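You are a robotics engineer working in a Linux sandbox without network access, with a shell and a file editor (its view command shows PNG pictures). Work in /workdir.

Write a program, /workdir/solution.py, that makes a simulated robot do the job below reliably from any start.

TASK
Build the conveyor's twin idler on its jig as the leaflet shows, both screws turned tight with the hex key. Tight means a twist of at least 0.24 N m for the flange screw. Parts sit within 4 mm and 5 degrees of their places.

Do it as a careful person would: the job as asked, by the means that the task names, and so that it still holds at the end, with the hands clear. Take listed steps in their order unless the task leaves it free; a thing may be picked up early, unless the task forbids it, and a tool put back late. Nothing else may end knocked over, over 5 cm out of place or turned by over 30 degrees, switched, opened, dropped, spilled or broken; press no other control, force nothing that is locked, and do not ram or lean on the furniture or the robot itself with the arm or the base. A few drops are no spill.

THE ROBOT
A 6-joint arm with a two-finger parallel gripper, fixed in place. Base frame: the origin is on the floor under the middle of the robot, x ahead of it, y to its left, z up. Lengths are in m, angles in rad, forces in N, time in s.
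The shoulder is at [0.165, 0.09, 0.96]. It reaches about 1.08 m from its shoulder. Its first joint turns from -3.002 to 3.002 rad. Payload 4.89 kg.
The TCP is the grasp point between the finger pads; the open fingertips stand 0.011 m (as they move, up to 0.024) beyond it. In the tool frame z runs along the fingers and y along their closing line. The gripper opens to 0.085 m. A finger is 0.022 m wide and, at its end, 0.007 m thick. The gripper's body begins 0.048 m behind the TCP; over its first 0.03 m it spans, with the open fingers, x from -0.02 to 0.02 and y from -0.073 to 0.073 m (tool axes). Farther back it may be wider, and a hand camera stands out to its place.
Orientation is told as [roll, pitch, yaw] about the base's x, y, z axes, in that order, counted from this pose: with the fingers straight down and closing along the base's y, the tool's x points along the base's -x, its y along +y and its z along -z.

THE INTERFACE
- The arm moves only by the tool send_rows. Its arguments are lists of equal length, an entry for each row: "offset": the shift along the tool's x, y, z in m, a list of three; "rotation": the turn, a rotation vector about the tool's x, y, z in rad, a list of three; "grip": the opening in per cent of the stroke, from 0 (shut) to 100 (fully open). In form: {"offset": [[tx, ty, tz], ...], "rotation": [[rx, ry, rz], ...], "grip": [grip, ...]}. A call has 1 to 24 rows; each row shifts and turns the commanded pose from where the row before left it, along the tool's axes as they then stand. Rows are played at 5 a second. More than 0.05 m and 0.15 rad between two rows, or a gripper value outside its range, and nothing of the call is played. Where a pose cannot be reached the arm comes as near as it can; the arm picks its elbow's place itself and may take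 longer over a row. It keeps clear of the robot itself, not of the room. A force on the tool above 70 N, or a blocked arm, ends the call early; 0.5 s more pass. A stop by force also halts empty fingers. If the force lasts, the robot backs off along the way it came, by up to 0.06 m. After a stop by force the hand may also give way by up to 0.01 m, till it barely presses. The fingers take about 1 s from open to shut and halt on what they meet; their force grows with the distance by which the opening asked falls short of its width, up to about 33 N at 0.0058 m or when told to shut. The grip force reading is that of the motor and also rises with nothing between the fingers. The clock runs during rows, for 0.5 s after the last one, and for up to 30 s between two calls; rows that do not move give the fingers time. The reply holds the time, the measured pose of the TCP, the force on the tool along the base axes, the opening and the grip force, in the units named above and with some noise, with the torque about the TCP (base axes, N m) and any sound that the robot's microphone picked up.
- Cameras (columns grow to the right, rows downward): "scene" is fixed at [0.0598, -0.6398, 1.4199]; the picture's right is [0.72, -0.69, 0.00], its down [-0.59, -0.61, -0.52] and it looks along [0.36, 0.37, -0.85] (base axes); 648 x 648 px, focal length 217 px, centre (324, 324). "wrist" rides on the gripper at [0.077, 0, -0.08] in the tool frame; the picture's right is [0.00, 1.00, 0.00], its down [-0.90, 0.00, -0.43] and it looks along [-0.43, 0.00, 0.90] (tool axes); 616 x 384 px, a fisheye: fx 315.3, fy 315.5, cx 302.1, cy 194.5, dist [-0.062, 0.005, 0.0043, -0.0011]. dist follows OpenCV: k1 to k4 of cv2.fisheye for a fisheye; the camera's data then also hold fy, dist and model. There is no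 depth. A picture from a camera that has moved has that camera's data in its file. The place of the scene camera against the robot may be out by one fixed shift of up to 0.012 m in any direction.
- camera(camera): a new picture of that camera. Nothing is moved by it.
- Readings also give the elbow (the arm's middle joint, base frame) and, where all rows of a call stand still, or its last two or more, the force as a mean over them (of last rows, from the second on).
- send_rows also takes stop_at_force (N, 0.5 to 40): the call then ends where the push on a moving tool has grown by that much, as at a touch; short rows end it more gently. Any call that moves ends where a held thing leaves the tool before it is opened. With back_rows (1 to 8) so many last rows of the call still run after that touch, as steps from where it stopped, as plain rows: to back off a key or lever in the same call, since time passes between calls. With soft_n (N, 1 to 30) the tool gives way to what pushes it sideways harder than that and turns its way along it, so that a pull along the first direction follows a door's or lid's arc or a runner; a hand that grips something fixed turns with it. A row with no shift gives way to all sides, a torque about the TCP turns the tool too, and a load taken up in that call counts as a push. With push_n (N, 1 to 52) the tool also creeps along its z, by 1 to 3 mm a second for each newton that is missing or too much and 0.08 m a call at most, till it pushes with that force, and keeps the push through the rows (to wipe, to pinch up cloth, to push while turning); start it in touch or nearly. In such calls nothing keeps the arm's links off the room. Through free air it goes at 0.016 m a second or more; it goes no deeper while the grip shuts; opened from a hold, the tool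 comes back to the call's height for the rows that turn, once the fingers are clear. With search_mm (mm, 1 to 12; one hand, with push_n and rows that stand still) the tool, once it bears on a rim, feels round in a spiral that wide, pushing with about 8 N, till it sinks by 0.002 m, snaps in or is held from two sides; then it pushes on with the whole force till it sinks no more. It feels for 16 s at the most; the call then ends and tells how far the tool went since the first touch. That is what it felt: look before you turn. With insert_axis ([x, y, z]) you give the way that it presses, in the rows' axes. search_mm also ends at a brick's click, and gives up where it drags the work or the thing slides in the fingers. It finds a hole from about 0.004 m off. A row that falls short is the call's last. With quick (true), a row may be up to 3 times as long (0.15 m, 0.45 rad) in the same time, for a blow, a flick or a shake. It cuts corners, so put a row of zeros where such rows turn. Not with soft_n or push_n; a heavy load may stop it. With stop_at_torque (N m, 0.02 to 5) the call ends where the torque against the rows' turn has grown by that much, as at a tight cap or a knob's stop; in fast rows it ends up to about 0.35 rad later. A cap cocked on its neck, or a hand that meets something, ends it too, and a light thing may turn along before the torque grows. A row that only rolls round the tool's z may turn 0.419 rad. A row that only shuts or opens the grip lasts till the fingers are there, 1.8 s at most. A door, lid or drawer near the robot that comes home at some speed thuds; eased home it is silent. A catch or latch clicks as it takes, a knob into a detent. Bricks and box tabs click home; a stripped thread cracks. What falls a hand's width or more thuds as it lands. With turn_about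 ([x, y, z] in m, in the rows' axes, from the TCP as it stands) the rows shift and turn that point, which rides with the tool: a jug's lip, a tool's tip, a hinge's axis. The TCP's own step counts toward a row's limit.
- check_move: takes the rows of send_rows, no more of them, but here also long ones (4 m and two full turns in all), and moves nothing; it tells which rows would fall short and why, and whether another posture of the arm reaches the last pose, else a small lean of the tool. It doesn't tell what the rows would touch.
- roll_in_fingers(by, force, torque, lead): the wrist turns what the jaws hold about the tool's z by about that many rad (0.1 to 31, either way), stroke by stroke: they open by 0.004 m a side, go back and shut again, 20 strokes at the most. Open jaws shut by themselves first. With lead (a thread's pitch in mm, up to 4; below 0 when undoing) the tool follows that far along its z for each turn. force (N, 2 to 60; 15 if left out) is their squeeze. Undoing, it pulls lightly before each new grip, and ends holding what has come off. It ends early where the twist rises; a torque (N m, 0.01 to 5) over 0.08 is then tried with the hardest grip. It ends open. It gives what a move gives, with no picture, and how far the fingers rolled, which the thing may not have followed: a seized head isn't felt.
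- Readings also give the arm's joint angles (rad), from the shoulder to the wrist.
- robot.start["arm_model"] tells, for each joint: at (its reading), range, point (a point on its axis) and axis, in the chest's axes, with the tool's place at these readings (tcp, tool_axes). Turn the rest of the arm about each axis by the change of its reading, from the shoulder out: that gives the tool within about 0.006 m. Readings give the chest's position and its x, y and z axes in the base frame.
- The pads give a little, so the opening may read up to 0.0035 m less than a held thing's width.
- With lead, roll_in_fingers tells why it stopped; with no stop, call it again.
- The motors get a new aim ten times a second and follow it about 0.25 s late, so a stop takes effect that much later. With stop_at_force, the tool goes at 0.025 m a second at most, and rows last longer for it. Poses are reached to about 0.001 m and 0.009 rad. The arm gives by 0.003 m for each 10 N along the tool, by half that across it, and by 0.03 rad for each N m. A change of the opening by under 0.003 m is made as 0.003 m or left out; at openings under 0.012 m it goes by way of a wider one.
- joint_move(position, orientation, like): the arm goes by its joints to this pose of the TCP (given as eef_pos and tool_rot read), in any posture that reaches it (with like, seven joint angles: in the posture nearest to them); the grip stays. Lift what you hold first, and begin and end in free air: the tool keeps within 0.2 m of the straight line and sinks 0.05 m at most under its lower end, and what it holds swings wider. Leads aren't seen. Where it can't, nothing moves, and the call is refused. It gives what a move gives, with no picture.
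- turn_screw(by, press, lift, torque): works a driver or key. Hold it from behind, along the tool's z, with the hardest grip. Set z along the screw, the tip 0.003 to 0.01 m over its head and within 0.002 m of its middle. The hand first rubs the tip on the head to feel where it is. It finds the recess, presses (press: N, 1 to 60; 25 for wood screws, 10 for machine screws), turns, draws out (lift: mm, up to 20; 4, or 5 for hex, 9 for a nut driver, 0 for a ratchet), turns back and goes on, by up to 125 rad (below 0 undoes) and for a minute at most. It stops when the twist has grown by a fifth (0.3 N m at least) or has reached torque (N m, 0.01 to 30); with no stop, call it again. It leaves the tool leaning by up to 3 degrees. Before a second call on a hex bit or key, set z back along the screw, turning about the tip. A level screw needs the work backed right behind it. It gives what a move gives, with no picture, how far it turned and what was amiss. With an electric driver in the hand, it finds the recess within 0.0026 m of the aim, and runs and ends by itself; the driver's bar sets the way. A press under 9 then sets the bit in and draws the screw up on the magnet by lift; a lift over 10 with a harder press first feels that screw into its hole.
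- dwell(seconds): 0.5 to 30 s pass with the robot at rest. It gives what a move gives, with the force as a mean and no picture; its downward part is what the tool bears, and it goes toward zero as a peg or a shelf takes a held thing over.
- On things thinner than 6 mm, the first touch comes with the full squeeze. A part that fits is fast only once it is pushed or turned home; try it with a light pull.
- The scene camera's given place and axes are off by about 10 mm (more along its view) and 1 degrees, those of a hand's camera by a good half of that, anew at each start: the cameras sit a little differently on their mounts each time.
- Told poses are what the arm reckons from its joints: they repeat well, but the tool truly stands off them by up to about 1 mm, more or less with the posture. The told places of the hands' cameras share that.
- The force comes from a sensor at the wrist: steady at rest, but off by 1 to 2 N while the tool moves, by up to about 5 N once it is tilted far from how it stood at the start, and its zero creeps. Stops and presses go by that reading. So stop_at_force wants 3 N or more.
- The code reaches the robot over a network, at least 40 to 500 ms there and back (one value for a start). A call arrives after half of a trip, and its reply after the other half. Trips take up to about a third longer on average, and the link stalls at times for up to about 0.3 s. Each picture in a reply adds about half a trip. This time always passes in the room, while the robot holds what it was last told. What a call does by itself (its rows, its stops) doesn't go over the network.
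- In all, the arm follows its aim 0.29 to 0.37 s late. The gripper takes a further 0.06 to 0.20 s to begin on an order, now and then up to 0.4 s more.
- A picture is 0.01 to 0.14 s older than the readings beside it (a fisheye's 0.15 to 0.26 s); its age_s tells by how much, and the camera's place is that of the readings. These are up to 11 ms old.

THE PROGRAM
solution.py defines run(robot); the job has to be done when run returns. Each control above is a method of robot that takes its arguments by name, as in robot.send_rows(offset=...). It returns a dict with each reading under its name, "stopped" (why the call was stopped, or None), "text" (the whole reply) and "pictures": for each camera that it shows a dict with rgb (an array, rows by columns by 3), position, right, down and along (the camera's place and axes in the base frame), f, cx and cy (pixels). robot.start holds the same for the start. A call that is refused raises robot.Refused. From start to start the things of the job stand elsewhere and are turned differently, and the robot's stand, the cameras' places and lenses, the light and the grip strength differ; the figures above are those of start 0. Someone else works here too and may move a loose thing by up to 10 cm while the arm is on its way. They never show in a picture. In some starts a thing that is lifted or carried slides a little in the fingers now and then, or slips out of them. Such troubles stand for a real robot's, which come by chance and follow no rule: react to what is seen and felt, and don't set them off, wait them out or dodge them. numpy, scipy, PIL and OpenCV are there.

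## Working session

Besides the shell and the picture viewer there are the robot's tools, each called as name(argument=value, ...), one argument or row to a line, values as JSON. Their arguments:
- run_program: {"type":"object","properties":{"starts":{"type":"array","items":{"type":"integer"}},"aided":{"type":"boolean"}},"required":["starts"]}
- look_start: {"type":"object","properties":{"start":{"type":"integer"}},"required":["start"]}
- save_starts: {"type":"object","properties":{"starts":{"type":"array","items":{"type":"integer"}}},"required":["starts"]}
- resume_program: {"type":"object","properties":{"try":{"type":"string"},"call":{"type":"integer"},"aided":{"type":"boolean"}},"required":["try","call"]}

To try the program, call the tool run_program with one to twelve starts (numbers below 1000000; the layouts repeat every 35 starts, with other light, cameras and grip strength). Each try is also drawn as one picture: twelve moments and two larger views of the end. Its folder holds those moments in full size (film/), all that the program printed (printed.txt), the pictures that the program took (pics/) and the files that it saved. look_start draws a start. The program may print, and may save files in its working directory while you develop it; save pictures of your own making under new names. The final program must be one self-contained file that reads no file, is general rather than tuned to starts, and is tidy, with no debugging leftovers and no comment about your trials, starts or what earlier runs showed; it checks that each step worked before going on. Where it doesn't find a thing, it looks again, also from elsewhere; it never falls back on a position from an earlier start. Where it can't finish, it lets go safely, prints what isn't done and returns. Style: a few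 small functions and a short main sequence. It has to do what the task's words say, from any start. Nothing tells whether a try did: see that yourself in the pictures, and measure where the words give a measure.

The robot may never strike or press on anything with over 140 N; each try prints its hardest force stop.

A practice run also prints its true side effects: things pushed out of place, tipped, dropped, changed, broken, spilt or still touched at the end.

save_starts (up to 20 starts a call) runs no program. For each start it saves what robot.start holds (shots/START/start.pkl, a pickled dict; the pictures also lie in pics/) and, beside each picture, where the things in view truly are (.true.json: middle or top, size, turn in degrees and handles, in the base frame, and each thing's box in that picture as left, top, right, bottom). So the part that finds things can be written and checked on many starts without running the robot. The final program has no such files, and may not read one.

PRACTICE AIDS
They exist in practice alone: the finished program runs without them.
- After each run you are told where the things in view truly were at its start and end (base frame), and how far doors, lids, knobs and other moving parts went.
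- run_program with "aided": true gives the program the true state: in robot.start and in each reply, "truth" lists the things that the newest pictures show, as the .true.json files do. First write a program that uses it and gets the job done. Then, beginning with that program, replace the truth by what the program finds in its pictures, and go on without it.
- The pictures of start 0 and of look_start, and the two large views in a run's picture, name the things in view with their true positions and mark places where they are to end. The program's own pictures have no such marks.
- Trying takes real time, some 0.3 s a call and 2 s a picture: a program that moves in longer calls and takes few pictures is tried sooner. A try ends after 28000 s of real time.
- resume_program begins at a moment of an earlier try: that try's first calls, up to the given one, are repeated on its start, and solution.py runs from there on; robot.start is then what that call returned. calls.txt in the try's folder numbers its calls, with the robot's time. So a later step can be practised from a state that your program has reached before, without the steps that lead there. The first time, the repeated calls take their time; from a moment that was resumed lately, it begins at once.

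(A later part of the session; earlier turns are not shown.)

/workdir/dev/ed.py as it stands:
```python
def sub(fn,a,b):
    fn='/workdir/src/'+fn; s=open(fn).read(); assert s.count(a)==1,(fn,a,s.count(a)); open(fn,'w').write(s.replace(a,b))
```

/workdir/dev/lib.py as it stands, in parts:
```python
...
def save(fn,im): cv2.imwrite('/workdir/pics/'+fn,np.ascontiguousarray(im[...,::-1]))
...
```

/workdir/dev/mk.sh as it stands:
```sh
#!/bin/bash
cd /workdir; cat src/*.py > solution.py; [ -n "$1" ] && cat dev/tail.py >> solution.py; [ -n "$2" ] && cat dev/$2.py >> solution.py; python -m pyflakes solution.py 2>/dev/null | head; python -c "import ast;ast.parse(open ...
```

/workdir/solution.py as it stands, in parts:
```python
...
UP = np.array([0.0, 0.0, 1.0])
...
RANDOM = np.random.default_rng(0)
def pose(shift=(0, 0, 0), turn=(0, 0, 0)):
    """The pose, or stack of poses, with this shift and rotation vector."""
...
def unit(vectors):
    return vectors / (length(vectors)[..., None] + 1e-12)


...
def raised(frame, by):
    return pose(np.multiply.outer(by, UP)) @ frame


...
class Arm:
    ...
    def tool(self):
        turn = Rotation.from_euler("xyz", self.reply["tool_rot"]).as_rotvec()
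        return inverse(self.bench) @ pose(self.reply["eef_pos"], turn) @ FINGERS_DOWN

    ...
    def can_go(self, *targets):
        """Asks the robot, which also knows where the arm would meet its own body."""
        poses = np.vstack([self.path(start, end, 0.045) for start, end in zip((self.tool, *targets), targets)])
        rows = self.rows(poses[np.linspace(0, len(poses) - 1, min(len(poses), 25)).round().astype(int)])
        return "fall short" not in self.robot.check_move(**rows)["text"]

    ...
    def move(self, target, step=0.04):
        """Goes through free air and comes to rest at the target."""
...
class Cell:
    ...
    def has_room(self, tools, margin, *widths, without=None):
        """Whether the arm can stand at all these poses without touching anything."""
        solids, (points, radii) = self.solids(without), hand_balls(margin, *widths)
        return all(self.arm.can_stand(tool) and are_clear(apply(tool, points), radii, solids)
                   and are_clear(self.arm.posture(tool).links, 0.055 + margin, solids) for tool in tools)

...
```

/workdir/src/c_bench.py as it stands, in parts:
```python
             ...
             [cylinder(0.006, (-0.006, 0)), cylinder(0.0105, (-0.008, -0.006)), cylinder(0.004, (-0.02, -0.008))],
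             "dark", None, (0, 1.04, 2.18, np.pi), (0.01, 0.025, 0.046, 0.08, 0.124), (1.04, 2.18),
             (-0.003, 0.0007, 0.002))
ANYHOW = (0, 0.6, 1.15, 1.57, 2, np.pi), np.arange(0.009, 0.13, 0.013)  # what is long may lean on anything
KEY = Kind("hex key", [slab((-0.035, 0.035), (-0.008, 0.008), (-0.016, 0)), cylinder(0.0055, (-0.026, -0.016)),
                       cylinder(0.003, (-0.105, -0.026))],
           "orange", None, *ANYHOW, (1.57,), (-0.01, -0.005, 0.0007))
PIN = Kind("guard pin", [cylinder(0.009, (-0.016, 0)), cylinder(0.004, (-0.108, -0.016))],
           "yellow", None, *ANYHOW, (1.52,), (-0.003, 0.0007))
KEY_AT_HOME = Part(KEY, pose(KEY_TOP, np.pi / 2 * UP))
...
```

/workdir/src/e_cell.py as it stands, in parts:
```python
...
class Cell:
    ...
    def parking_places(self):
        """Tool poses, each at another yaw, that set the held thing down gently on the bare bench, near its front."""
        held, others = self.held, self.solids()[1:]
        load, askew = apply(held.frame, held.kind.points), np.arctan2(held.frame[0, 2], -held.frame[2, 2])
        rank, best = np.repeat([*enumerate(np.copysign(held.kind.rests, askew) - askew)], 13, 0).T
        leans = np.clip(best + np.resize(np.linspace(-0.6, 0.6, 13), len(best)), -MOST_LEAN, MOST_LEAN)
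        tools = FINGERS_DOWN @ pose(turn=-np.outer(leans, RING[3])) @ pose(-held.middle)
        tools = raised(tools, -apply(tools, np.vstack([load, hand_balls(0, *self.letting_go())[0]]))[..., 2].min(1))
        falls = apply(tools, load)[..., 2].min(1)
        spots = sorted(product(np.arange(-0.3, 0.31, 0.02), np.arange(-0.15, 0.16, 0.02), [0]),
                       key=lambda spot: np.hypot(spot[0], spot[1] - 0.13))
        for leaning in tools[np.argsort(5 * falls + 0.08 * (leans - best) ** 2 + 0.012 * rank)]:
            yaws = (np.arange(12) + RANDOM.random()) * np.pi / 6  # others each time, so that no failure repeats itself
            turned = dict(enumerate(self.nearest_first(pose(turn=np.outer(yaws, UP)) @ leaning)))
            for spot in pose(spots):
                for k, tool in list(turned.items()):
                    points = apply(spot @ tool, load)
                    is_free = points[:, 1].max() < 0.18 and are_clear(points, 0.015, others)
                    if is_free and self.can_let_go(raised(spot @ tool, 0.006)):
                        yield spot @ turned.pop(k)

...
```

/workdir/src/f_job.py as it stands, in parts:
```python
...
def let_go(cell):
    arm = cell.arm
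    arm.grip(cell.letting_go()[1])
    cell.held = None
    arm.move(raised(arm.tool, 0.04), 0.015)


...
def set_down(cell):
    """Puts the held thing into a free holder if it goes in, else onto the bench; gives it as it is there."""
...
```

```bash
cd /workdir/dev; export OMP_NUM_THREADS=1; python - <<'E'
from ed import sub
sub('c_bench.py','''             "dark", None, (0, 1.04, 2.18, np.pi), (0.01, 0.025, 0.046, 0.08, 0.124), (1.04, 2.18),
             (-0.003, 0.0007, 0.002))
ANYHOW = (0, 0.6, 1.15, 1.57, 2, np.pi), np.arange(0.009, 0.13, 0.013)  # what is long may lean on anything
''','''             "dark", tilts=(0, 1.04, 2.18, np.pi), levels=(0.01, 0.025, 0.046, 0.08, 0.124), rests=(1.04, 2.18),
             gaps=(-0.003, 0.0007, 0.002))
ANYHOW = {"tilts": (0, 0.6, 1.15, 1.57, 2, np.pi), "levels": np.arange(0.009, 0.13, 0.013)}  # long things may lean
''')
sub('c_bench.py','"orange", None, *ANYHOW, (1.57,), (-0.01, -0.005, 0.0007))','"orange", rests=(1.57,), gaps=(-0.01, -0.005, 0.0007), **ANYHOW)')
sub('c_bench.py','"yellow", None, *ANYHOW, (1.52,), (-0.003, 0.0007))','"yellow", rests=(1.52,), gaps=(-0.003, 0.0007), **ANYHOW)')
sub('e_cell.py','''            yaws = (np.arange(12) + RANDOM.random()) * np.pi / 6  # others each time, so that no failure repeats itself
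''','''            yaws = (np.arange(12) + RANDOM.random()) * np.pi / 6  # other ones each time, so that a retry differs
''')
E
cd ..; awk 'length>120' src/*.py; dev/mk.sh; diff keep/sol_030.py solution.py | grep "^>" | cut -c1-125; cd dev; (timeout 560 python t_dry.py 0 2>&1 | cut -c1-110 | tail -20)
```

```text
1356 solution.py
> from itertools import islice, product
>     tilts: tuple = (0.0, 1.57)  # the tilts and the heights at which it is sought after a fall
>     levels: tuple = (0.01, 0.022)
>              "dark", tilts=(0, 1.04, 2.18, np.pi), levels=(0.01, 0.025, 0.046, 0.08, 0.124), rests=(1.04, 2.18),
>              gaps=(-0.003, 0.0007, 0.002))
> ANYHOW = {"tilts": (0, 0.6, 1.15, 1.57, 2, np.pi), "levels": np.arange(0.009, 0.13, 0.013)}  # long things may lean
>            "orange", rests=(1.57,), gaps=(-0.01, -0.005, 0.0007), **ANYHOW)
>            "yellow", rests=(1.52,), gaps=(-0.003, 0.0007), **ANYHOW)
>     for height in kind.levels:
>             and are_clear(point, 0.002, known) and not are_clear(point - 0.02 * UP, kind.depth, known)][:24]
>              for tilt in kind.tilts if yaw == 0 or 0 < tilt < np.pi or not kind.shape[0].rounding]
>             part.score -= (gap_under(part, known) / (0.009 + kind.radius / 4 + 3 * reach)) ** 2
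> Grasp = namedtuple("Grasp", "part tool width opening margin cost")
>     edge = 0 if quarter else 0.003  # the rim of a pad holds nothing but a flat end
>     covered = ((abs(x) < 0.0105 - edge) & (z < tip_reach(width) - 0.0005 - edge * abs(np.sin(pitch[:, None])))).mean(1)
>     costs = np.where(covered > min(0.25, 0.01 / height), 2.5 * (1 - covered) + 25 * abs(x.mean(1)) + 10 * gap, np.inf)
>     costs = np.tile(costs, 2) + askew + 0.6 * (askew > SQUARE) + 3 * (askew > MOST_LEAN) + 2 * (height < 0.003)
>         """All grasps on these parts that are within reach, cheapest first. A hold on a stem is the last resort."""
>                 if quarter and (solid.rounding or part.kind is BLOCK):
>                 costs += 7 * (k > 0 and part.kind in (KEY, PIN))
>                     options += [Grasp(part, tools[i], width, max(width + slack, NARROWEST), room, costs[i] + extra)
>         return sorted(options, key=lambda grasp: grasp.cost)
>         for grasp in self.grasps(parts):
>             part, tool, width, opening, margin, _ = grasp
>     def parking_places(self):
>         """Tool poses, each at another yaw, that set the held thing down gently on the bare bench, near its front."""
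>         spots = sorted(product(np.arange(-0.3, 0.31, 0.02), np.arange(-0.15, 0.16, 0.02), [0]),
>                        key=lambda spot: np.hypot(spot[0], spot[1] - 0.13))
>             yaws = (np.arange(12) + RANDOM.random()) * np.pi / 6  # other ones each time, so that a retry differs
>             turned = dict(enumerate(self.nearest_first(pose(turn=np.outer(yaws, UP)) @ leaning)))
>             for spot in pose(spots):
>                 for k, tool in list(turned.items()):
>                     points = apply(spot @ tool, load)
>                     is_free = points[:, 1].max() < 0.18 and are_clear(points, 0.015, others)
>                     if is_free and self.can_let_go(raised(spot @ tool, 0.006)):
>                         yield spot @ turned.pop(k)
> 
>     def plan_parking(self):
>         """The tool pose that sets the held thing down so that it can best be taken up again."""
>         def cost_then(tool):
>             self.loose.append(Part(self.held.kind, tool @ self.held.frame))
>             grasp = self.plan_grasp(self.loose[-1:])
>             self.loose.pop()
>             return round(2 * grasp.cost) if grasp else np.inf
> 
>         places = list(islice(self.parking_places(), 1 if self.held.kind.edges else 10))
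>         if not places:
>             raise Setback(f"there is no room to set the {self.held.kind.name} down")
>         return min(places, key=cost_then)
>     part.frame = raised(part.frame, max(0, -apply(part.frame, part.kind.points)[:, 2].min()))
>     """Puts away what the hand still holds, and draws it up; by way of the jig if the robot's own body bars that."""
>     arm = cell.arm
>     arm.rest(1)
>     cell.width, aside = arm.reply["width"], pose(0.02 * UP - 0.04 * unit(arm.tool[:3, 3] * (1 - UP))) @ arm.tool
>     if not arm.can_go(raised(arm.tool, 0.04)) and cell.has_room([aside], 0, cell.width):
>         arm.move(aside, 0.01)
>     if cell.held and cell.width > 0.003:
0 p0 keyz -0.0021 keyz -0.0021 guard pin short 0.002 17s
2 clear p0 p0 p0 guard pin short 0.002 22s
4 p0 guard pin short 0.002 14s
6 p0 p0 p0 p0 guard pin short 0.002 25s
8 p0 p0 guard pin short 0.002 17s
10 clear p0 guard pin short 0.002 16s
12 p0 p0 p0 p0 guard pin short 0.002 16s
14 clear p0 p0 guard pin short 0.002 22s
16 p0 guard pin short 0.002 13s
18 guard pin short 0.002 13s
20 p0 p0 guard pin short 0.002 15s
22 p0 p0 p0 p0 guard pin short 0.002 15s
24 p0 p0 guard pin short 0.002 13s
26 p0 p0 guard pin short 0.002 13s
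28 guard pin short 0.002 13s
30 guard pin short 0.002 12s
32 p0 p0 guard pin short 0.002 14s
34 p0 p0 p0 guard pin short 0.002 15s
```

```bash
cd /workdir/dev; export OMP_NUM_THREADS=1; (timeout 560 python t_dry.py 1 2>&1 | cut -c1-110 | tail -20)
```

```text
1 p0 p0 keyz -0.0021 keyz -0.0021 guard pin short 0.002 15s
3 p0 p0 guard pin short 0.002 15s
5 p0 guard pin short 0.002 14s
7 clear clear p0 guard pin short 0.002 15s
9 p0 p0 guard pin short 0.002 16s
11 clear p0 p0 p0 guard pin short 0.002 15s
13 p0 guard pin short 0.002 13s
15 p0 p0 p0 p0 p0 guard pin short 0.002 18s
17 p0 p0 guard pin short 0.002 15s
19 p0 guard pin short 0.002 14s
21 clear p0 p0 guard pin short 0.002 15s
23 guard pin short 0.002 13s
25 p0 p0 guard pin short 0.002 17s
27 p0 p0 guard pin short 0.002 20s
29 p0 guard pin short 0.002 13s
31 clear p0 guard pin short 0.002 15s
33 guard pin short 0.002 13s
```

```bash
cd /workdir/dev; python - <<'E'
from ed import sub
sub('f_job.py','''    cell.width, aside = arm.reply["width"], pose(0.02 * UP - 0.04 * unit(arm.tool[:3, 3] * (1 - UP))) @ arm.tool
    if not arm.can_go(raised(arm.tool, 0.04)) and cell.has_room([aside], 0, cell.width):
        arm.move(aside, 0.01)
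    if cell.held and cell.width > 0.003:
        set_down(cell)
    else:
        let_go(cell)
''','''    cell.width = arm.reply["width"]
    if cell.held and cell.width > 0.003:
        set_down(cell)
    else:
        aside = pose(0.02 * UP - 0.04 * unit(arm.tool[:3, 3] * (1 - UP))) @ arm.tool
        if not arm.can_go(raised(arm.tool, 0.04)) and cell.has_room([aside], 0, cell.width):
            arm.move(aside, 0.01)
        let_go(cell)
''')
E
cd ..; awk 'length>120' src/*.py; dev/mk.sh; grep -n "def free_hand" -A16 solution.py; cp solution.py keep/sol_040.py
```

```text
1357 solution.py
1206:def free_hand(cell):
1207-    """Puts away what the hand still holds, and draws it up; by way of the jig if the robot's own body bars that."""
1208-    arm = cell.arm
1209-    arm.rest(1)
1210-    cell.width = arm.reply["width"]
1211-    if cell.held and cell.width > 0.003:
1212-        set_down(cell)
1213-    else:
1214-        aside = pose(0.02 * UP - 0.04 * unit(arm.tool[:3, 3] * (1 - UP))) @ arm.tool
1215-        if not arm.can_go(raised(arm.tool, 0.04)) and cell.has_room([aside], 0, cell.width):
1216-            arm.move(aside, 0.01)
1217-        let_go(cell)
1218-    cell.loose += [home for home in HOLDERS if home not in cell.placed]  # things may have fallen back into them
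1219-
1220-
1221-def clear_jig(cell):
1222-    """Moves loose parts out of the way of the stack."""
```

run_program(
  starts=[140,141,142,143,144,145,146,147,148,149],
)

```text
start 140: the program ran to its end; ended at 1295 s after 604 calls; force stops 0; side effects: none; picture: runs/040_start140/film.png
truly, at the start (base frame, m): bearing block middle [0.269, -0.641, 0.733], turned -21.0 degrees; belt pulley middle [0.432, -0.736, 0.732], turned -56.0 degrees; belt pulley middle [0.67, -0.535, 0.726], turned -56.0 degrees; short spacer middle [0.442, -0.604, 0.724], turned 64.0 degrees; short spacer middle [0.525, -0.787, 0.73], turned 69.0 degrees; belt pulley middle [0.698, -0.717, 0.726], turned -145.0 degrees; belt pulley middle [0.525, -0.711, 0.732], turned -81.0 degrees; long spacer middle [0.296, -0.824, 0.73], turned -113.0 degrees; long spacer middle [0.708, -0.657, 0.73], turned -49.0 degrees; belt pulley middle [0.375, -0.805, 0.726], turned -142.0 degrees; belt pulley middle [0.305, -0.566, 0.726], turned 4.0 degrees; bearing block middle [0.095, -0.798, 0.73], turned 133.0 degrees; guard pin middle [0.49, -0.553, 0.774], turned -180.0 degrees; flange screw middle [0.235, -0.568, 0.754], turned -180.0 degrees; flange screw middle [0.195, -0.568, 0.754], turned -180.0 degrees
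truly, at the end (base frame, m): bearing block middle [0.375, -0.688, 0.745], turned 0.0 degrees; belt pulley middle [0.411, -0.688, 0.758], turned -63.0 degrees; belt pulley middle [0.339, -0.688, 0.758], turned -75.0 degrees; belt pulley middle [0.411, -0.688, 0.78], turned -135.0 degrees; belt pulley middle [0.339, -0.688, 0.78], turned 4.0 degrees; bearing block middle [0.376, -0.688, 0.826], turned -180.0 degrees; guard pin middle [0.375, -0.688, 0.795], turned 179.0 degrees; flange screw middle [0.339, -0.688, 0.833], turned -157.0 degrees; flange screw middle [0.411, -0.688, 0.833], turned -161.0 degrees; t-handle hex key middle [0.146, -0.567, 0.777], turned -90.0 degrees; leaflet middle [0.422, -0.967, 0.853], turned -179.0 degrees

start 141: the program ran to its end; ended at 1446 s after 708 calls; force stops 0; side effects: none; picture: runs/040_start141/film.png
truly, at the start (base frame, m): bearing block middle [0.532, -0.124, 0.727], turned -44.0 degrees; belt pulley middle [0.948, -0.007, 0.73], turned 89.0 degrees; belt pulley middle [0.589, 0.018, 0.726], turned 35.0 degrees; short spacer middle [0.771, 0.075, 0.73], turned 91.0 degrees; short spacer middle [0.752, 0.153, 0.724], turned 147.0 degrees; belt pulley middle [0.807, -0.221, 0.726], turned 38.0 degrees; belt pulley middle [0.674, -0.079, 0.73], turned 176.0 degrees; long spacer middle [0.809, -0.037, 0.736], turned -126.0 degrees; long spacer middle [0.721, 0.104, 0.73], turned -114.0 degrees; belt pulley middle [0.712, -0.216, 0.726], turned -163.0 degrees; belt pulley middle [0.732, -0.295, 0.726], turned -33.0 degrees; bearing block middle [0.632, -0.355, 0.727], turned 26.0 degrees; guard pin middle [0.667, 0.026, 0.774], turned -135.0 degrees; flange screw middle [0.497,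 -0.165, 0.754], turned -135.0 degrees; flange screw middle [0.469, -0.193, 0.754], turned -135.0 degrees
truly, at the end (base frame, m): bearing block middle [0.681, -0.151, 0.826], turned -135.0 degrees; belt pulley middle [0.656, -0.176, 0.78], turned 36.0 degrees; belt pulley middle [0.656, -0.176, 0.758], turned 35.0 degrees; belt pulley middle [0.707, -0.125, 0.78], turned 174.0 degrees; belt pulley middle [0.707, -0.125, 0.758], turned -26.0 degrees; bearing block middle [0.681, -0.151, 0.745], turned 45.0 degrees; guard pin middle [0.681, -0.15, 0.795], turned -133.0 degrees; flange screw middle [0.655, -0.176, 0.833], turned -106.0 degrees; flange screw middle [0.706, -0.125, 0.833], turned -119.0 degrees; t-handle hex key middle [0.432, -0.23, 0.777], turned -45.0 degrees; leaflet middle [0.897, -0.322, 0.853], turned -136.0 degrees
Setback: the bearing block is not where it was

start 142: the program ran to its end; ended at 1227 s after 638 calls; force stops 0; side effects: none; picture: runs/040_start142/film.png
truly, at the start (base frame, m): bearing block middle [0.485, -0.679, 0.73], turned -21.0 degrees; belt pulley middle [0.456, -0.471, 0.726], turned 165.0 degrees; belt pulley middle [0.61, -0.76, 0.726], turned 179.0 degrees; short spacer middle [0.648, -0.447, 0.724], turned 67.0 degrees; short spacer middle [0.693, -0.572, 0.73], turned -117.0 degrees; belt pulley middle [0.712, -0.445, 0.726], turned 49.0 degrees; belt pulley middle [0.419, -0.551, 0.732], turned -71.0 degrees; long spacer middle [0.385, -0.471, 0.73], turned -177.0 degrees; long spacer middle [0.59, -0.822, 0.73], turned 74.0 degrees; belt pulley middle [0.737, -0.736, 0.726], turned 28.0 degrees; belt pulley middle [0.291, -0.701, 0.726], turned -127.0 degrees; bearing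 block middle [0.141, -0.666, 0.732], turned -138.0 degrees; guard pin middle [0.54, -0.453, 0.774], turned -180.0 degrees; flange screw middle [0.285, -0.468, 0.754], turned -180.0 degrees; flange screw middle [0.245, -0.468, 0.754], turned -180.0 degrees; t-handle hex key middle [0.195, -0.468, 0.776], turned -90.0 degrees
truly, at the end (base frame, m): bearing block middle [0.425, -0.588, 0.745], turned 0.0 degrees; belt pulley middle [0.389, -0.588, 0.78], turned 167.0 degrees; belt pulley middle [0.461, -0.588, 0.78], turned 48.0 degrees; belt pulley middle [0.461, -0.588, 0.758], turned -108.0 degrees; belt pulley middle [0.389, -0.588, 0.758], turned -108.0 degrees; bearing block middle [0.426, -0.588, 0.826], turned 180.0 degrees; guard pin middle [0.426, -0.588, 0.795], turned 180.0 degrees; flange screw middle [0.389, -0.588, 0.833], turned -172.0 degrees; flange screw middle [0.461, -0.588, 0.833], turned -162.0 degrees; t-handle hex key middle [0.192, -0.466, 0.777], turned -90.0 degrees; leaflet middle [0.324, -0.871, 0.853], turned -172.0 degrees

start 143: the program ran to its end; ended at 1318 s after 713 calls; force stops 0; side effects: none; picture: runs/040_start143/film.png
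truly, at the start (base frame, m): bearing block middle [0.196, -0.512, 0.732], turned 87.0 degrees; belt pulley middle [0.679, -0.436, 0.726], turned -66.0 degrees; belt pulley middle [0.336, -0.566, 0.732], turned 168.0 degrees; short spacer middle [0.792, -0.683, 0.724], turned 70.0 degrees; short spacer middle [0.776, -0.496, 0.724], turned 93.0 degrees; belt pulley middle [0.399, -0.436, 0.726], turned 140.0 degrees; belt pulley middle [0.535, -0.426, 0.726], turned -99.0 degrees; long spacer middle [0.792, -0.569, 0.73], turned -111.0 degrees; long spacer middle [0.522, -0.666, 0.73], turned 123.0 degrees; belt pulley middle [0.642, -0.567, 0.732], turned -70.0 degrees; belt pulley middle [0.501, -0.496, 0.726], turned -26.0 degrees; bearing block middle [0.407, -0.683, 0.73], turned -114.0 degrees; guard pin middle [0.59, -0.453, 0.774], turned -180.0 degrees; flange screw middle [0.335, -0.468, 0.754], turned -180.0 degrees; flange screw middle [0.295, -0.468, 0.754], turned -180.0 degrees
truly, at the end (base frame, m): bearing block middle [0.475, -0.588, 0.826], turned -180.0 degrees; belt pulley middle [0.439, -0.588, 0.758], turned -64.0 degrees; belt pulley middle [0.511, -0.588, 0.78], turned -103.0 degrees; belt pulley middle [0.511, -0.588, 0.758], turned -65.0 degrees; belt pulley middle [0.439, -0.588, 0.78], turned -28.0 degrees; bearing block middle [0.475, -0.588, 0.745], turned -180.0 degrees; guard pin middle [0.475, -0.588, 0.795], turned -180.0 degrees; flange screw middle [0.439, -0.588, 0.833], turned -171.0 degrees; flange screw middle [0.511, -0.588, 0.833], turned -162.0 degrees; t-handle hex key middle [0.244, -0.468, 0.777], turned -90.0 degrees; leaflet middle [0.456, -0.89, 0.853], turned 172.0 degrees
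Setback: the fingers did not get hold of the short spacer

start 144: the program ran to its end; ended at 1301 s after 665 calls; force stops 0; side effects: none; picture: runs/040_start144/film.png
truly, at the start (base frame, m): bearing block middle [0.23, -0.688, 0.73], turned -159.0 degrees; belt pulley middle [0.653, -0.791, 0.726], turned -162.0 degrees; belt pulley middle [0.393, -0.642, 0.73], turned 85.0 degrees; short spacer middle [0.681, -0.451, 0.724], turned -4.0 degrees; short spacer middle [0.497, -0.58, 0.73], turned -28.0 degrees; belt pulley middle [0.614, -0.434, 0.726], turned 83.0 degrees; belt pulley middle [0.461, -0.697, 0.726], turned -140.0 degrees; long spacer middle [0.751, -0.567, 0.73], turned 117.0 degrees; long spacer middle [0.471, -0.499, 0.73], turned 3.0 degrees; belt pulley middle [0.359, -0.448, 0.726], turned -115.0 degrees; belt pulley middle [0.342, -0.697, 0.726], turned 91.0 degrees; bearing block middle [0.421, -0.481, 0.727], turned -89.0 degrees; guard pin middle [0.54, -0.453, 0.774], turned -180.0 degrees; flange screw middle [0.285, -0.468, 0.754], turned -180.0 degrees; flange screw middle [0.245, -0.468, 0.754], turned -180.0 degrees; t-handle hex key middle [0.195, -0.468, 0.776], turned -90.0 degrees
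truly, at the end (base frame, m): bearing block middle [0.426, -0.588, 0.826], turned -180.0 degrees; belt pulley middle [0.389, -0.588, 0.78], turned 83.0 degrees; belt pulley middle [0.389, -0.588, 0.758], turned -135.0 degrees; long spacer middle [0.461, -0.588, 0.797], turned 117.0 degrees; belt pulley middle [0.461, -0.588, 0.78], turned -115.0 degrees; belt pulley middle [0.461, -0.588, 0.758], turned 105.0 degrees; bearing block middle [0.425, -0.588, 0.745], turned 0.0 degrees; guard pin middle [0.426, -0.588, 0.795], turned 180.0 degrees; flange screw middle [0.389, -0.588, 0.833], turned -153.0 degrees; flange screw middle [0.461, -0.588, 0.833], turned -164.0 degrees; t-handle hex key middle [0.195, -0.469, 0.777], turned -90.0 degrees; leaflet middle [0.357, -0.863, 0.853], turned -177.0 degrees
Setback: the pulley is not where it was

start 145: the program ran to its end; ended at 1140 s after 597 calls; force stops 0; side effects: none; picture: runs/040_start145/film.png
truly, at the start (base frame, m): bearing block middle [0.583, -0.332, 0.738], turned -38.0 degrees; belt pulley middle [0.7, 0.019, 0.726], turned 25.0 degrees; belt pulley middle [0.566, -0.152, 0.726], turned 76.0 degrees; short spacer middle [0.876, -0.048, 0.73], turned -20.0 degrees; short spacer middle [0.633, -0.2, 0.729], turned -22.0 degrees; belt pulley middle [0.789, -0.27, 0.726], turned 142.0 degrees; belt pulley middle [0.669, -0.302, 0.732], turned 2.0 degrees; long spacer middle [0.956, -0.102, 0.733], turned -60.0 degrees; long spacer middle [0.556, -0.226, 0.73], turned 142.0 degrees; belt pulley middle [0.594, -0.087, 0.726], turned 19.0 degrees; belt pulley middle [0.745, -0.336, 0.726], turned 146.0 degrees; bearing block middle [0.439, -0.468, 0.73], turned 48.0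 degrees; guard pin middle [0.667, -0.045, 0.774], turned -135.0 degrees; flange screw middle [0.497, -0.236, 0.754], turned -135.0 degrees; flange screw middle [0.469, -0.264, 0.754], turned -135.0 degrees
truly, at the end (base frame, m): bearing block middle [0.681, -0.222, 0.745], turned 45.0 degrees; belt pulley middle [0.656, -0.247, 0.78], turned 23.0 degrees; belt pulley middle [0.656, -0.247, 0.758], turned 150.0 degrees; belt pulley middle [0.707, -0.196, 0.813], turned -7.0 degrees; long spacer middle [0.707, -0.196, 0.797], turned -55.0 degrees; long spacer middle [0.656, -0.247, 0.797], turned 142.0 degrees; belt pulley middle [0.707, -0.196, 0.78], turned 17.0 degrees; belt pulley middle [0.706, -0.196, 0.758], turned 146.0 degrees; bearing block middle [0.681, -0.221, 0.826], turned 45.0 degrees; guard pin middle [0.681, -0.221, 0.795], turned -136.0 degrees; flange screw middle [0.655, -0.247, 0.833], turned -111.0 degrees; flange screw middle [0.706, -0.196, 0.833], turned -118.0 degrees; t-handle hex key middle [0.431, -0.3, 0.777], turned -45.0 degrees; leaflet middle [0.834, -0.442, 0.853], turned -134.0 degrees

start 146: the program ran to its end; ended at 1258 s after 684 calls; force stops 0; side effects: none; picture: runs/040_start146/film.png
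truly, at the start (base frame, m): bearing block middle [0.457, -0.724, 0.73], turned 82.0 degrees; belt pulley middle [0.606, -0.493, 0.726], turned 150.0 degrees; belt pulley middle [0.709, -0.575, 0.731], turned 51.0 degrees; short spacer middle [0.425, -0.497, 0.724], turned -43.0 degrees; short spacer middle [0.71, -0.708, 0.729], turned 164.0 degrees; belt pulley middle [0.548, -0.78, 0.726], turned -3.0 degrees; belt pulley middle [0.71, -0.48, 0.726], turned -168.0 degrees; long spacer middle [0.742, -0.635, 0.73], turned -162.0 degrees; long spacer middle [0.366, -0.742, 0.73], turned -132.0 degrees; belt pulley middle [0.638, -0.6, 0.732], turned 18.0 degrees; belt pulley middle [0.249, -0.767, 0.726], turned -87.0 degrees; bearing block middle [0.41, -0.553, 0.727], turned -3.0 degrees; guard pin middle [0.54, -0.503, 0.774], turned -180.0 degrees; flange screw middle [0.285, -0.518, 0.754], turned -180.0 degrees; flange screw middle [0.245, -0.518, 0.754], turned -180.0 degrees
truly, at the end (base frame, m): bearing block middle [0.426, -0.638, 0.826], turned 0.0 degrees; belt pulley middle [0.461, -0.638, 0.78], turned 150.0 degrees; belt pulley middle [0.461, -0.638, 0.758], turned -175.0 degrees; belt pulley middle [0.389, -0.638, 0.758], turned 20.0 degrees; belt pulley middle [0.389, -0.638, 0.78], turned -72.0 degrees; bearing block middle [0.425, -0.638, 0.745], turned 0.0 degrees; guard pin middle [0.425, -0.638, 0.795], turned 179.0 degrees; flange screw middle [0.389, -0.638, 0.833], turned -170.0 degrees; flange screw middle [0.461, -0.638, 0.833], turned -163.0 degrees; t-handle hex key middle [0.197, -0.518, 0.777], turned -90.0 degrees; leaflet middle [0.413, -0.954, 0.853], turned 173.0 degrees

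start 147: the program ran to its end; ended at 1290 s after 637 calls; force stops 0; side effects: none; picture: runs/040_start147/film.png
truly, at the start (base frame, m): bearing block middle [0.427, -0.735, 0.727], turned 176.0 degrees; belt pulley middle [0.72, -0.518, 0.726], turned 74.0 degrees; belt pulley middle [0.401, -0.523, 0.726], turned -124.0 degrees; short spacer middle [0.583, -0.545, 0.73], turned 160.0 degrees; short spacer middle [0.678, -0.794, 0.724], turned 64.0 degrees; belt pulley middle [0.455, -0.675, 0.732], turned 164.0 degrees; belt pulley middle [0.665, -0.47, 0.726], turned 85.0 degrees; long spacer middle [0.458, -0.487, 0.73], turned 131.0 degrees; long spacer middle [0.314, -0.71, 0.734], turned 30.0 degrees; belt pulley middle [0.469, -0.599, 0.732], turned -118.0 degrees; belt pulley middle [0.18, -0.769, 0.726], turned 56.0 degrees; bearing block middle [0.143, -0.667, 0.738], turned 106.0 degrees; guard pin middle [0.54, -0.503, 0.774], turned -180.0 degrees; flange screw middle [0.285, -0.518, 0.754], turned -180.0 degrees; flange screw middle [0.245, -0.518, 0.754], turned -180.0 degrees
truly, at the end (base frame, m): bearing block middle [0.425, -0.638, 0.745], turned -180.0 degrees; belt pulley middle [0.461, -0.638, 0.78], turned -125.0 degrees; belt pulley middle [0.461, -0.638, 0.758], turned 84.0 degrees; belt pulley middle [0.389, -0.638, 0.78], turned -127.0 degrees; belt pulley middle [0.389, -0.638, 0.758], turned 74.0 degrees; bearing block middle [0.425, -0.638, 0.826], turned -180.0 degrees; guard pin middle [0.426, -0.638, 0.795], turned 180.0 degrees; flange screw middle [0.389, -0.638, 0.833], turned -170.0 degrees; flange screw middle [0.461, -0.638, 0.833], turned -164.0 degrees; t-handle hex key middle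 [0.195, -0.518, 0.777], turned -90.0 degrees; leaflet middle [0.406, -0.935, 0.853], turned 172.0 degrees

start 148: the program ran to its end; ended at 1253 s after 632 calls; force stops 0; side effects: none; picture: runs/040_start148/film.png
truly, at the start (base frame, m): bearing block middle [0.514, -0.32, 0.737], turned -62.0 degrees; belt pulley middle [0.681, -0.022, 0.726], turned -167.0 degrees; belt pulley middle [0.818, -0.18, 0.726], turned 6.0 degrees; short spacer middle [0.763, -0.244, 0.724], turned 124.0 degrees; short spacer middle [0.817, 0.017, 0.73], turned -33.0 degrees; belt pulley middle [0.942, 0.089, 0.726], turned 56.0 degrees; belt pulley middle [0.767, -0.032, 0.731], turned -63.0 degrees; long spacer middle [0.608, -0.044, 0.73], turned 101.0 degrees; long spacer middle [1.001, -0.045, 0.73], turned 129.0 degrees; belt pulley middle [0.912, -0.137, 0.726], turned 51.0 degrees; belt pulley middle [0.63, -0.176, 0.732], turned 176.0 degrees; bearing block middle [0.608, -0.406, 0.727], turned -97.0 degrees; guard pin middle [0.702, 0.062, 0.774], turned -135.0 degrees; flange screw middle [0.532, -0.129, 0.754], turned -135.0 degrees; flange screw middle [0.504, -0.158, 0.754], turned -135.0 degrees
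truly, at the end (base frame, m): bearing block middle [0.717, -0.115, 0.826], turned -135.0 degrees; belt pulley middle [0.742, -0.09, 0.78], turned -166.0 degrees; belt pulley middle [0.742, -0.09, 0.758], turned 2.0 degrees; long spacer middle [0.742, -0.089, 0.797], turned 137.0 degrees; belt pulley middle [0.691, -0.141, 0.758], turned 43.0 degrees; belt pulley middle [0.691, -0.141, 0.78], turned -180.0 degrees; bearing block middle [0.717, -0.115, 0.745], turned -135.0 degrees; guard pin middle [0.717, -0.115, 0.795], turned -135.0 degrees; flange screw middle [0.691, -0.141, 0.833], turned -126.0 degrees; flange screw middle [0.742, -0.09, 0.833], turned -119.0 degrees; t-handle hex key middle [0.471, -0.192, 0.777], turned -45.0 degrees; leaflet middle [0.971, -0.301, 0.853], turned -129.0 degrees

start 149: the program ran to its end; ended at 1242 s after 701 calls; force stops 0; side effects: none; picture: runs/040_start149/film.png
truly, at the start (base frame, m): bearing block middle [0.627, -0.374, 0.741], turned 32.0 degrees; belt pulley middle [0.802, -0.29, 0.726], turned 27.0 degrees; belt pulley middle [0.864, 0.055, 0.73], turned 26.0 degrees; short spacer middle [0.816, -0.184, 0.73], turned -84.0 degrees; short spacer middle [0.833, -0.337, 0.724], turned 13.0 degrees; belt pulley middle [0.666, -0.127, 0.726], turned -160.0 degrees; belt pulley middle [1.063, -0.125, 0.726], turned 133.0 degrees; long spacer middle [0.665, -0.265, 0.733], turned 92.0 degrees; long spacer middle [0.704, -0.44, 0.73], turned -97.0 degrees; belt pulley middle [0.982, 0.005, 0.726], turned -146.0 degrees; belt pulley middle [0.442, -0.319, 0.726], turned 58.0 degrees; bearing block middle [0.737, -0.35, 0.732], turned 135.0 degrees; guard pin middle [0.737, -0.045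, 0.774], turned -135.0 degrees; flange screw middle [0.568, -0.236, 0.754], turned -135.0 degrees; flange screw middle [0.539, -0.264, 0.754], turned -135.0 degrees; t-handle hex key middle [0.504, -0.299, 0.776], turned -45.0 degrees
truly, at the end (base frame, m): bearing block middle [0.752, -0.222, 0.826], turned 45.0 degrees; belt pulley middle [0.777, -0.196, 0.758], turned 29.0 degrees; belt pulley middle [0.777, -0.196, 0.78], turned -33.0 degrees; belt pulley middle [0.727, -0.247, 0.758], turned -158.0 degrees; long spacer middle [0.777, -0.196, 0.797], turned 82.0 degrees; belt pulley middle [0.726, -0.247, 0.78], turned 58.0 degrees; bearing block middle [0.752, -0.221, 0.745], turned 45.0 degrees; guard pin middle [0.752, -0.221, 0.795], turned -136.0 degrees; flange screw middle [0.726, -0.247, 0.833], turned -126.0 degrees; flange screw middle [0.777, -0.196, 0.833], turned -118.0 degrees; t-handle hex key middle [0.504, -0.299, 0.777], turned -45.0 degrees; leaflet middle [0.97, -0.421, 0.853], turned -139.0 degrees
Setback: the arm was stopped: stopped in row 5: the held thing left the tool; the commanded pose is now the measured one
```

```bash
cd /workdir; cmp solution.py keep/sol_040.py && echo same; grep -n -i "open(\|truth\|pickle\|start [0-9]\|run [0-9]\|debug\|TODO" solution.py; grep -n "print(" solution.py; python -m pyflakes solution.py 2>&1 | head -3; ls runs/040_start149/film | tr '\n' ' '; cat runs/040_start149/printed.txt | tail -3; python - <<'E'
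from PIL import Image
A=Image.new('RGB',(5*320,2*200))
for i,s in enumerate(range(140,150)):
    im=Image.open(f'/workdir/runs/040_start{s}/film.png').convert('RGB'); w,h=im.size
    A.paste(im.crop((w//2,600,w,h)).resize((320,200),Image.LANCZOS),(i%5*320,i//5*200))
A.save('/workdir/pics/ends40.png')
E
grep -n "left the tool" runs/040_start149/calls.txt | head -2 | cut -c1-200
```

```text
same
1333:            print(f"Setback: {setback}")
1355:        print(f"Stopped: {reason}. Not done:", ", ".join(f"{step.__name__} {aim.kind.name}" for step, _, aim in steps))
python3.13: No module named pyflakes
00_0s.png 01_38s.png 02_65s.png 03_140s.png 04_200s.png 05_284s.png 06_351s.png 07_488s.png 08_669s.png 09_938s.png 10_1075s.png 11_1242s.png Setback: the arm was stopped: stopped in row 5: the held thing left the tool; the commanded pose is now the measured one
```

View /workdir/pics/ends40.png

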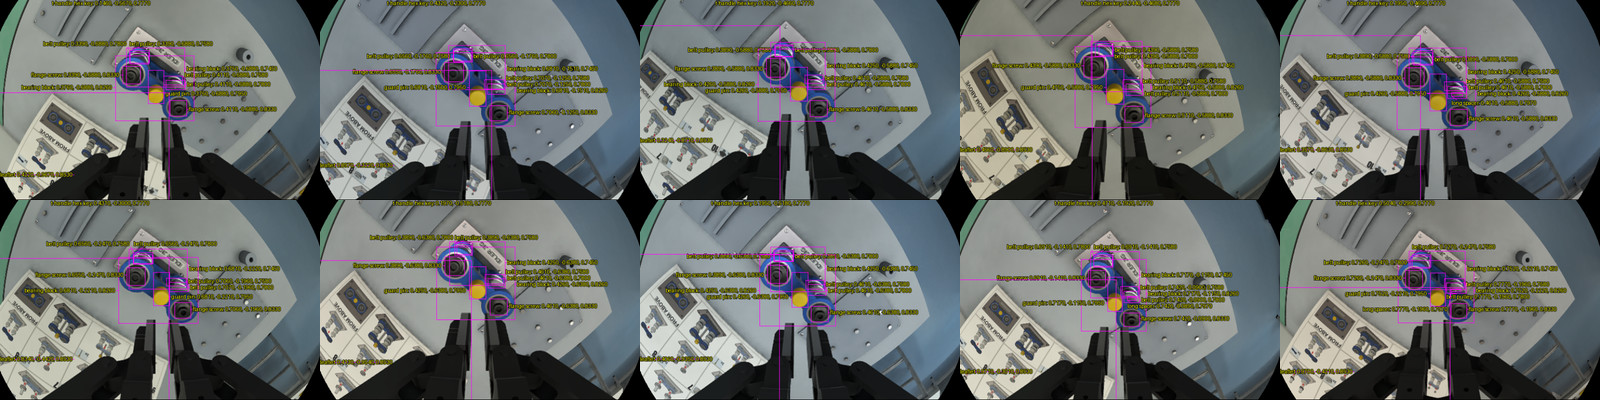

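View /workdir/runs/040_start149/film.png

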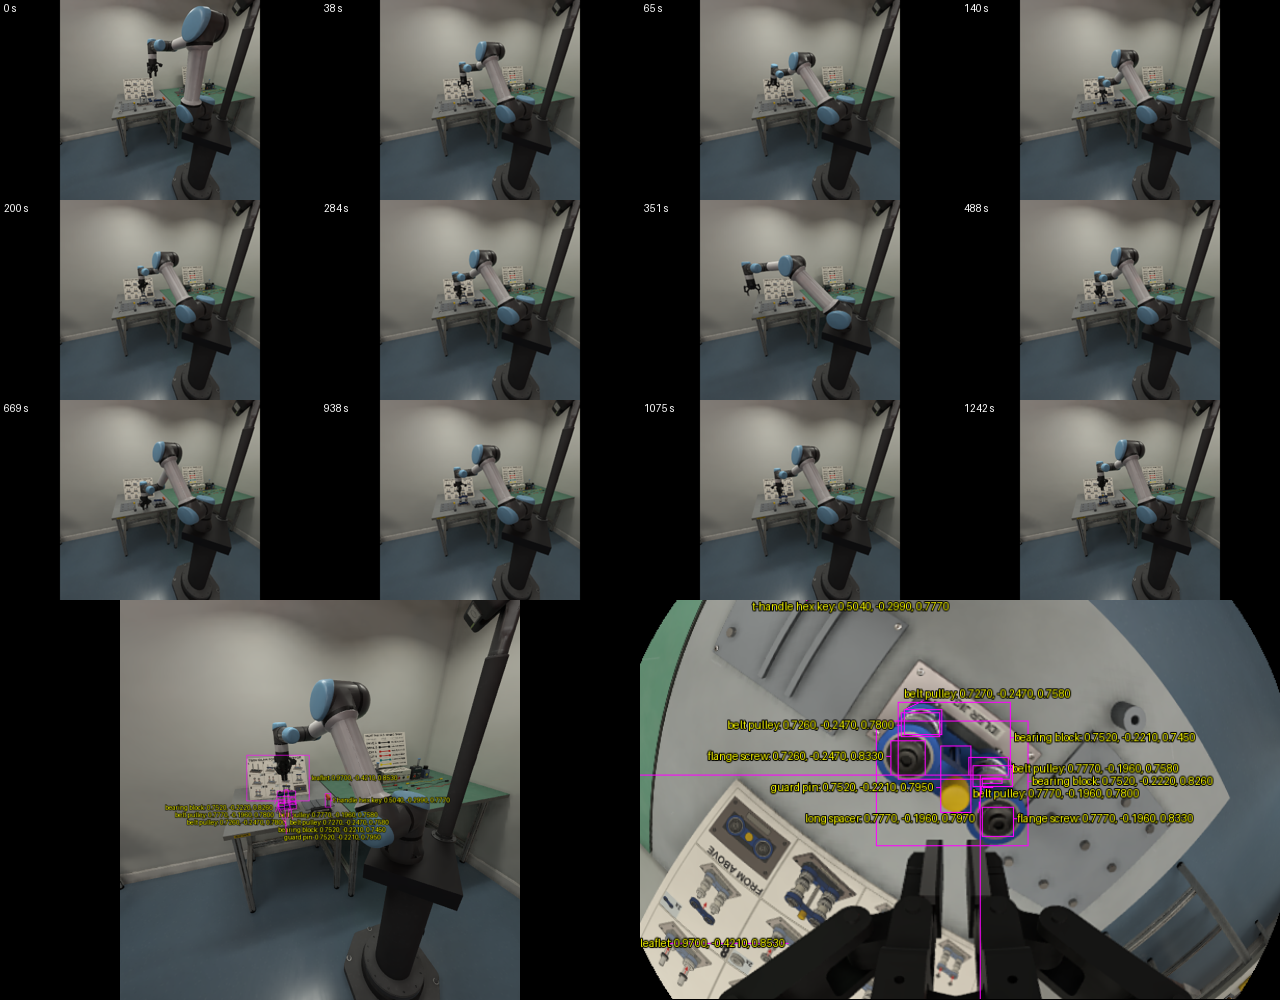

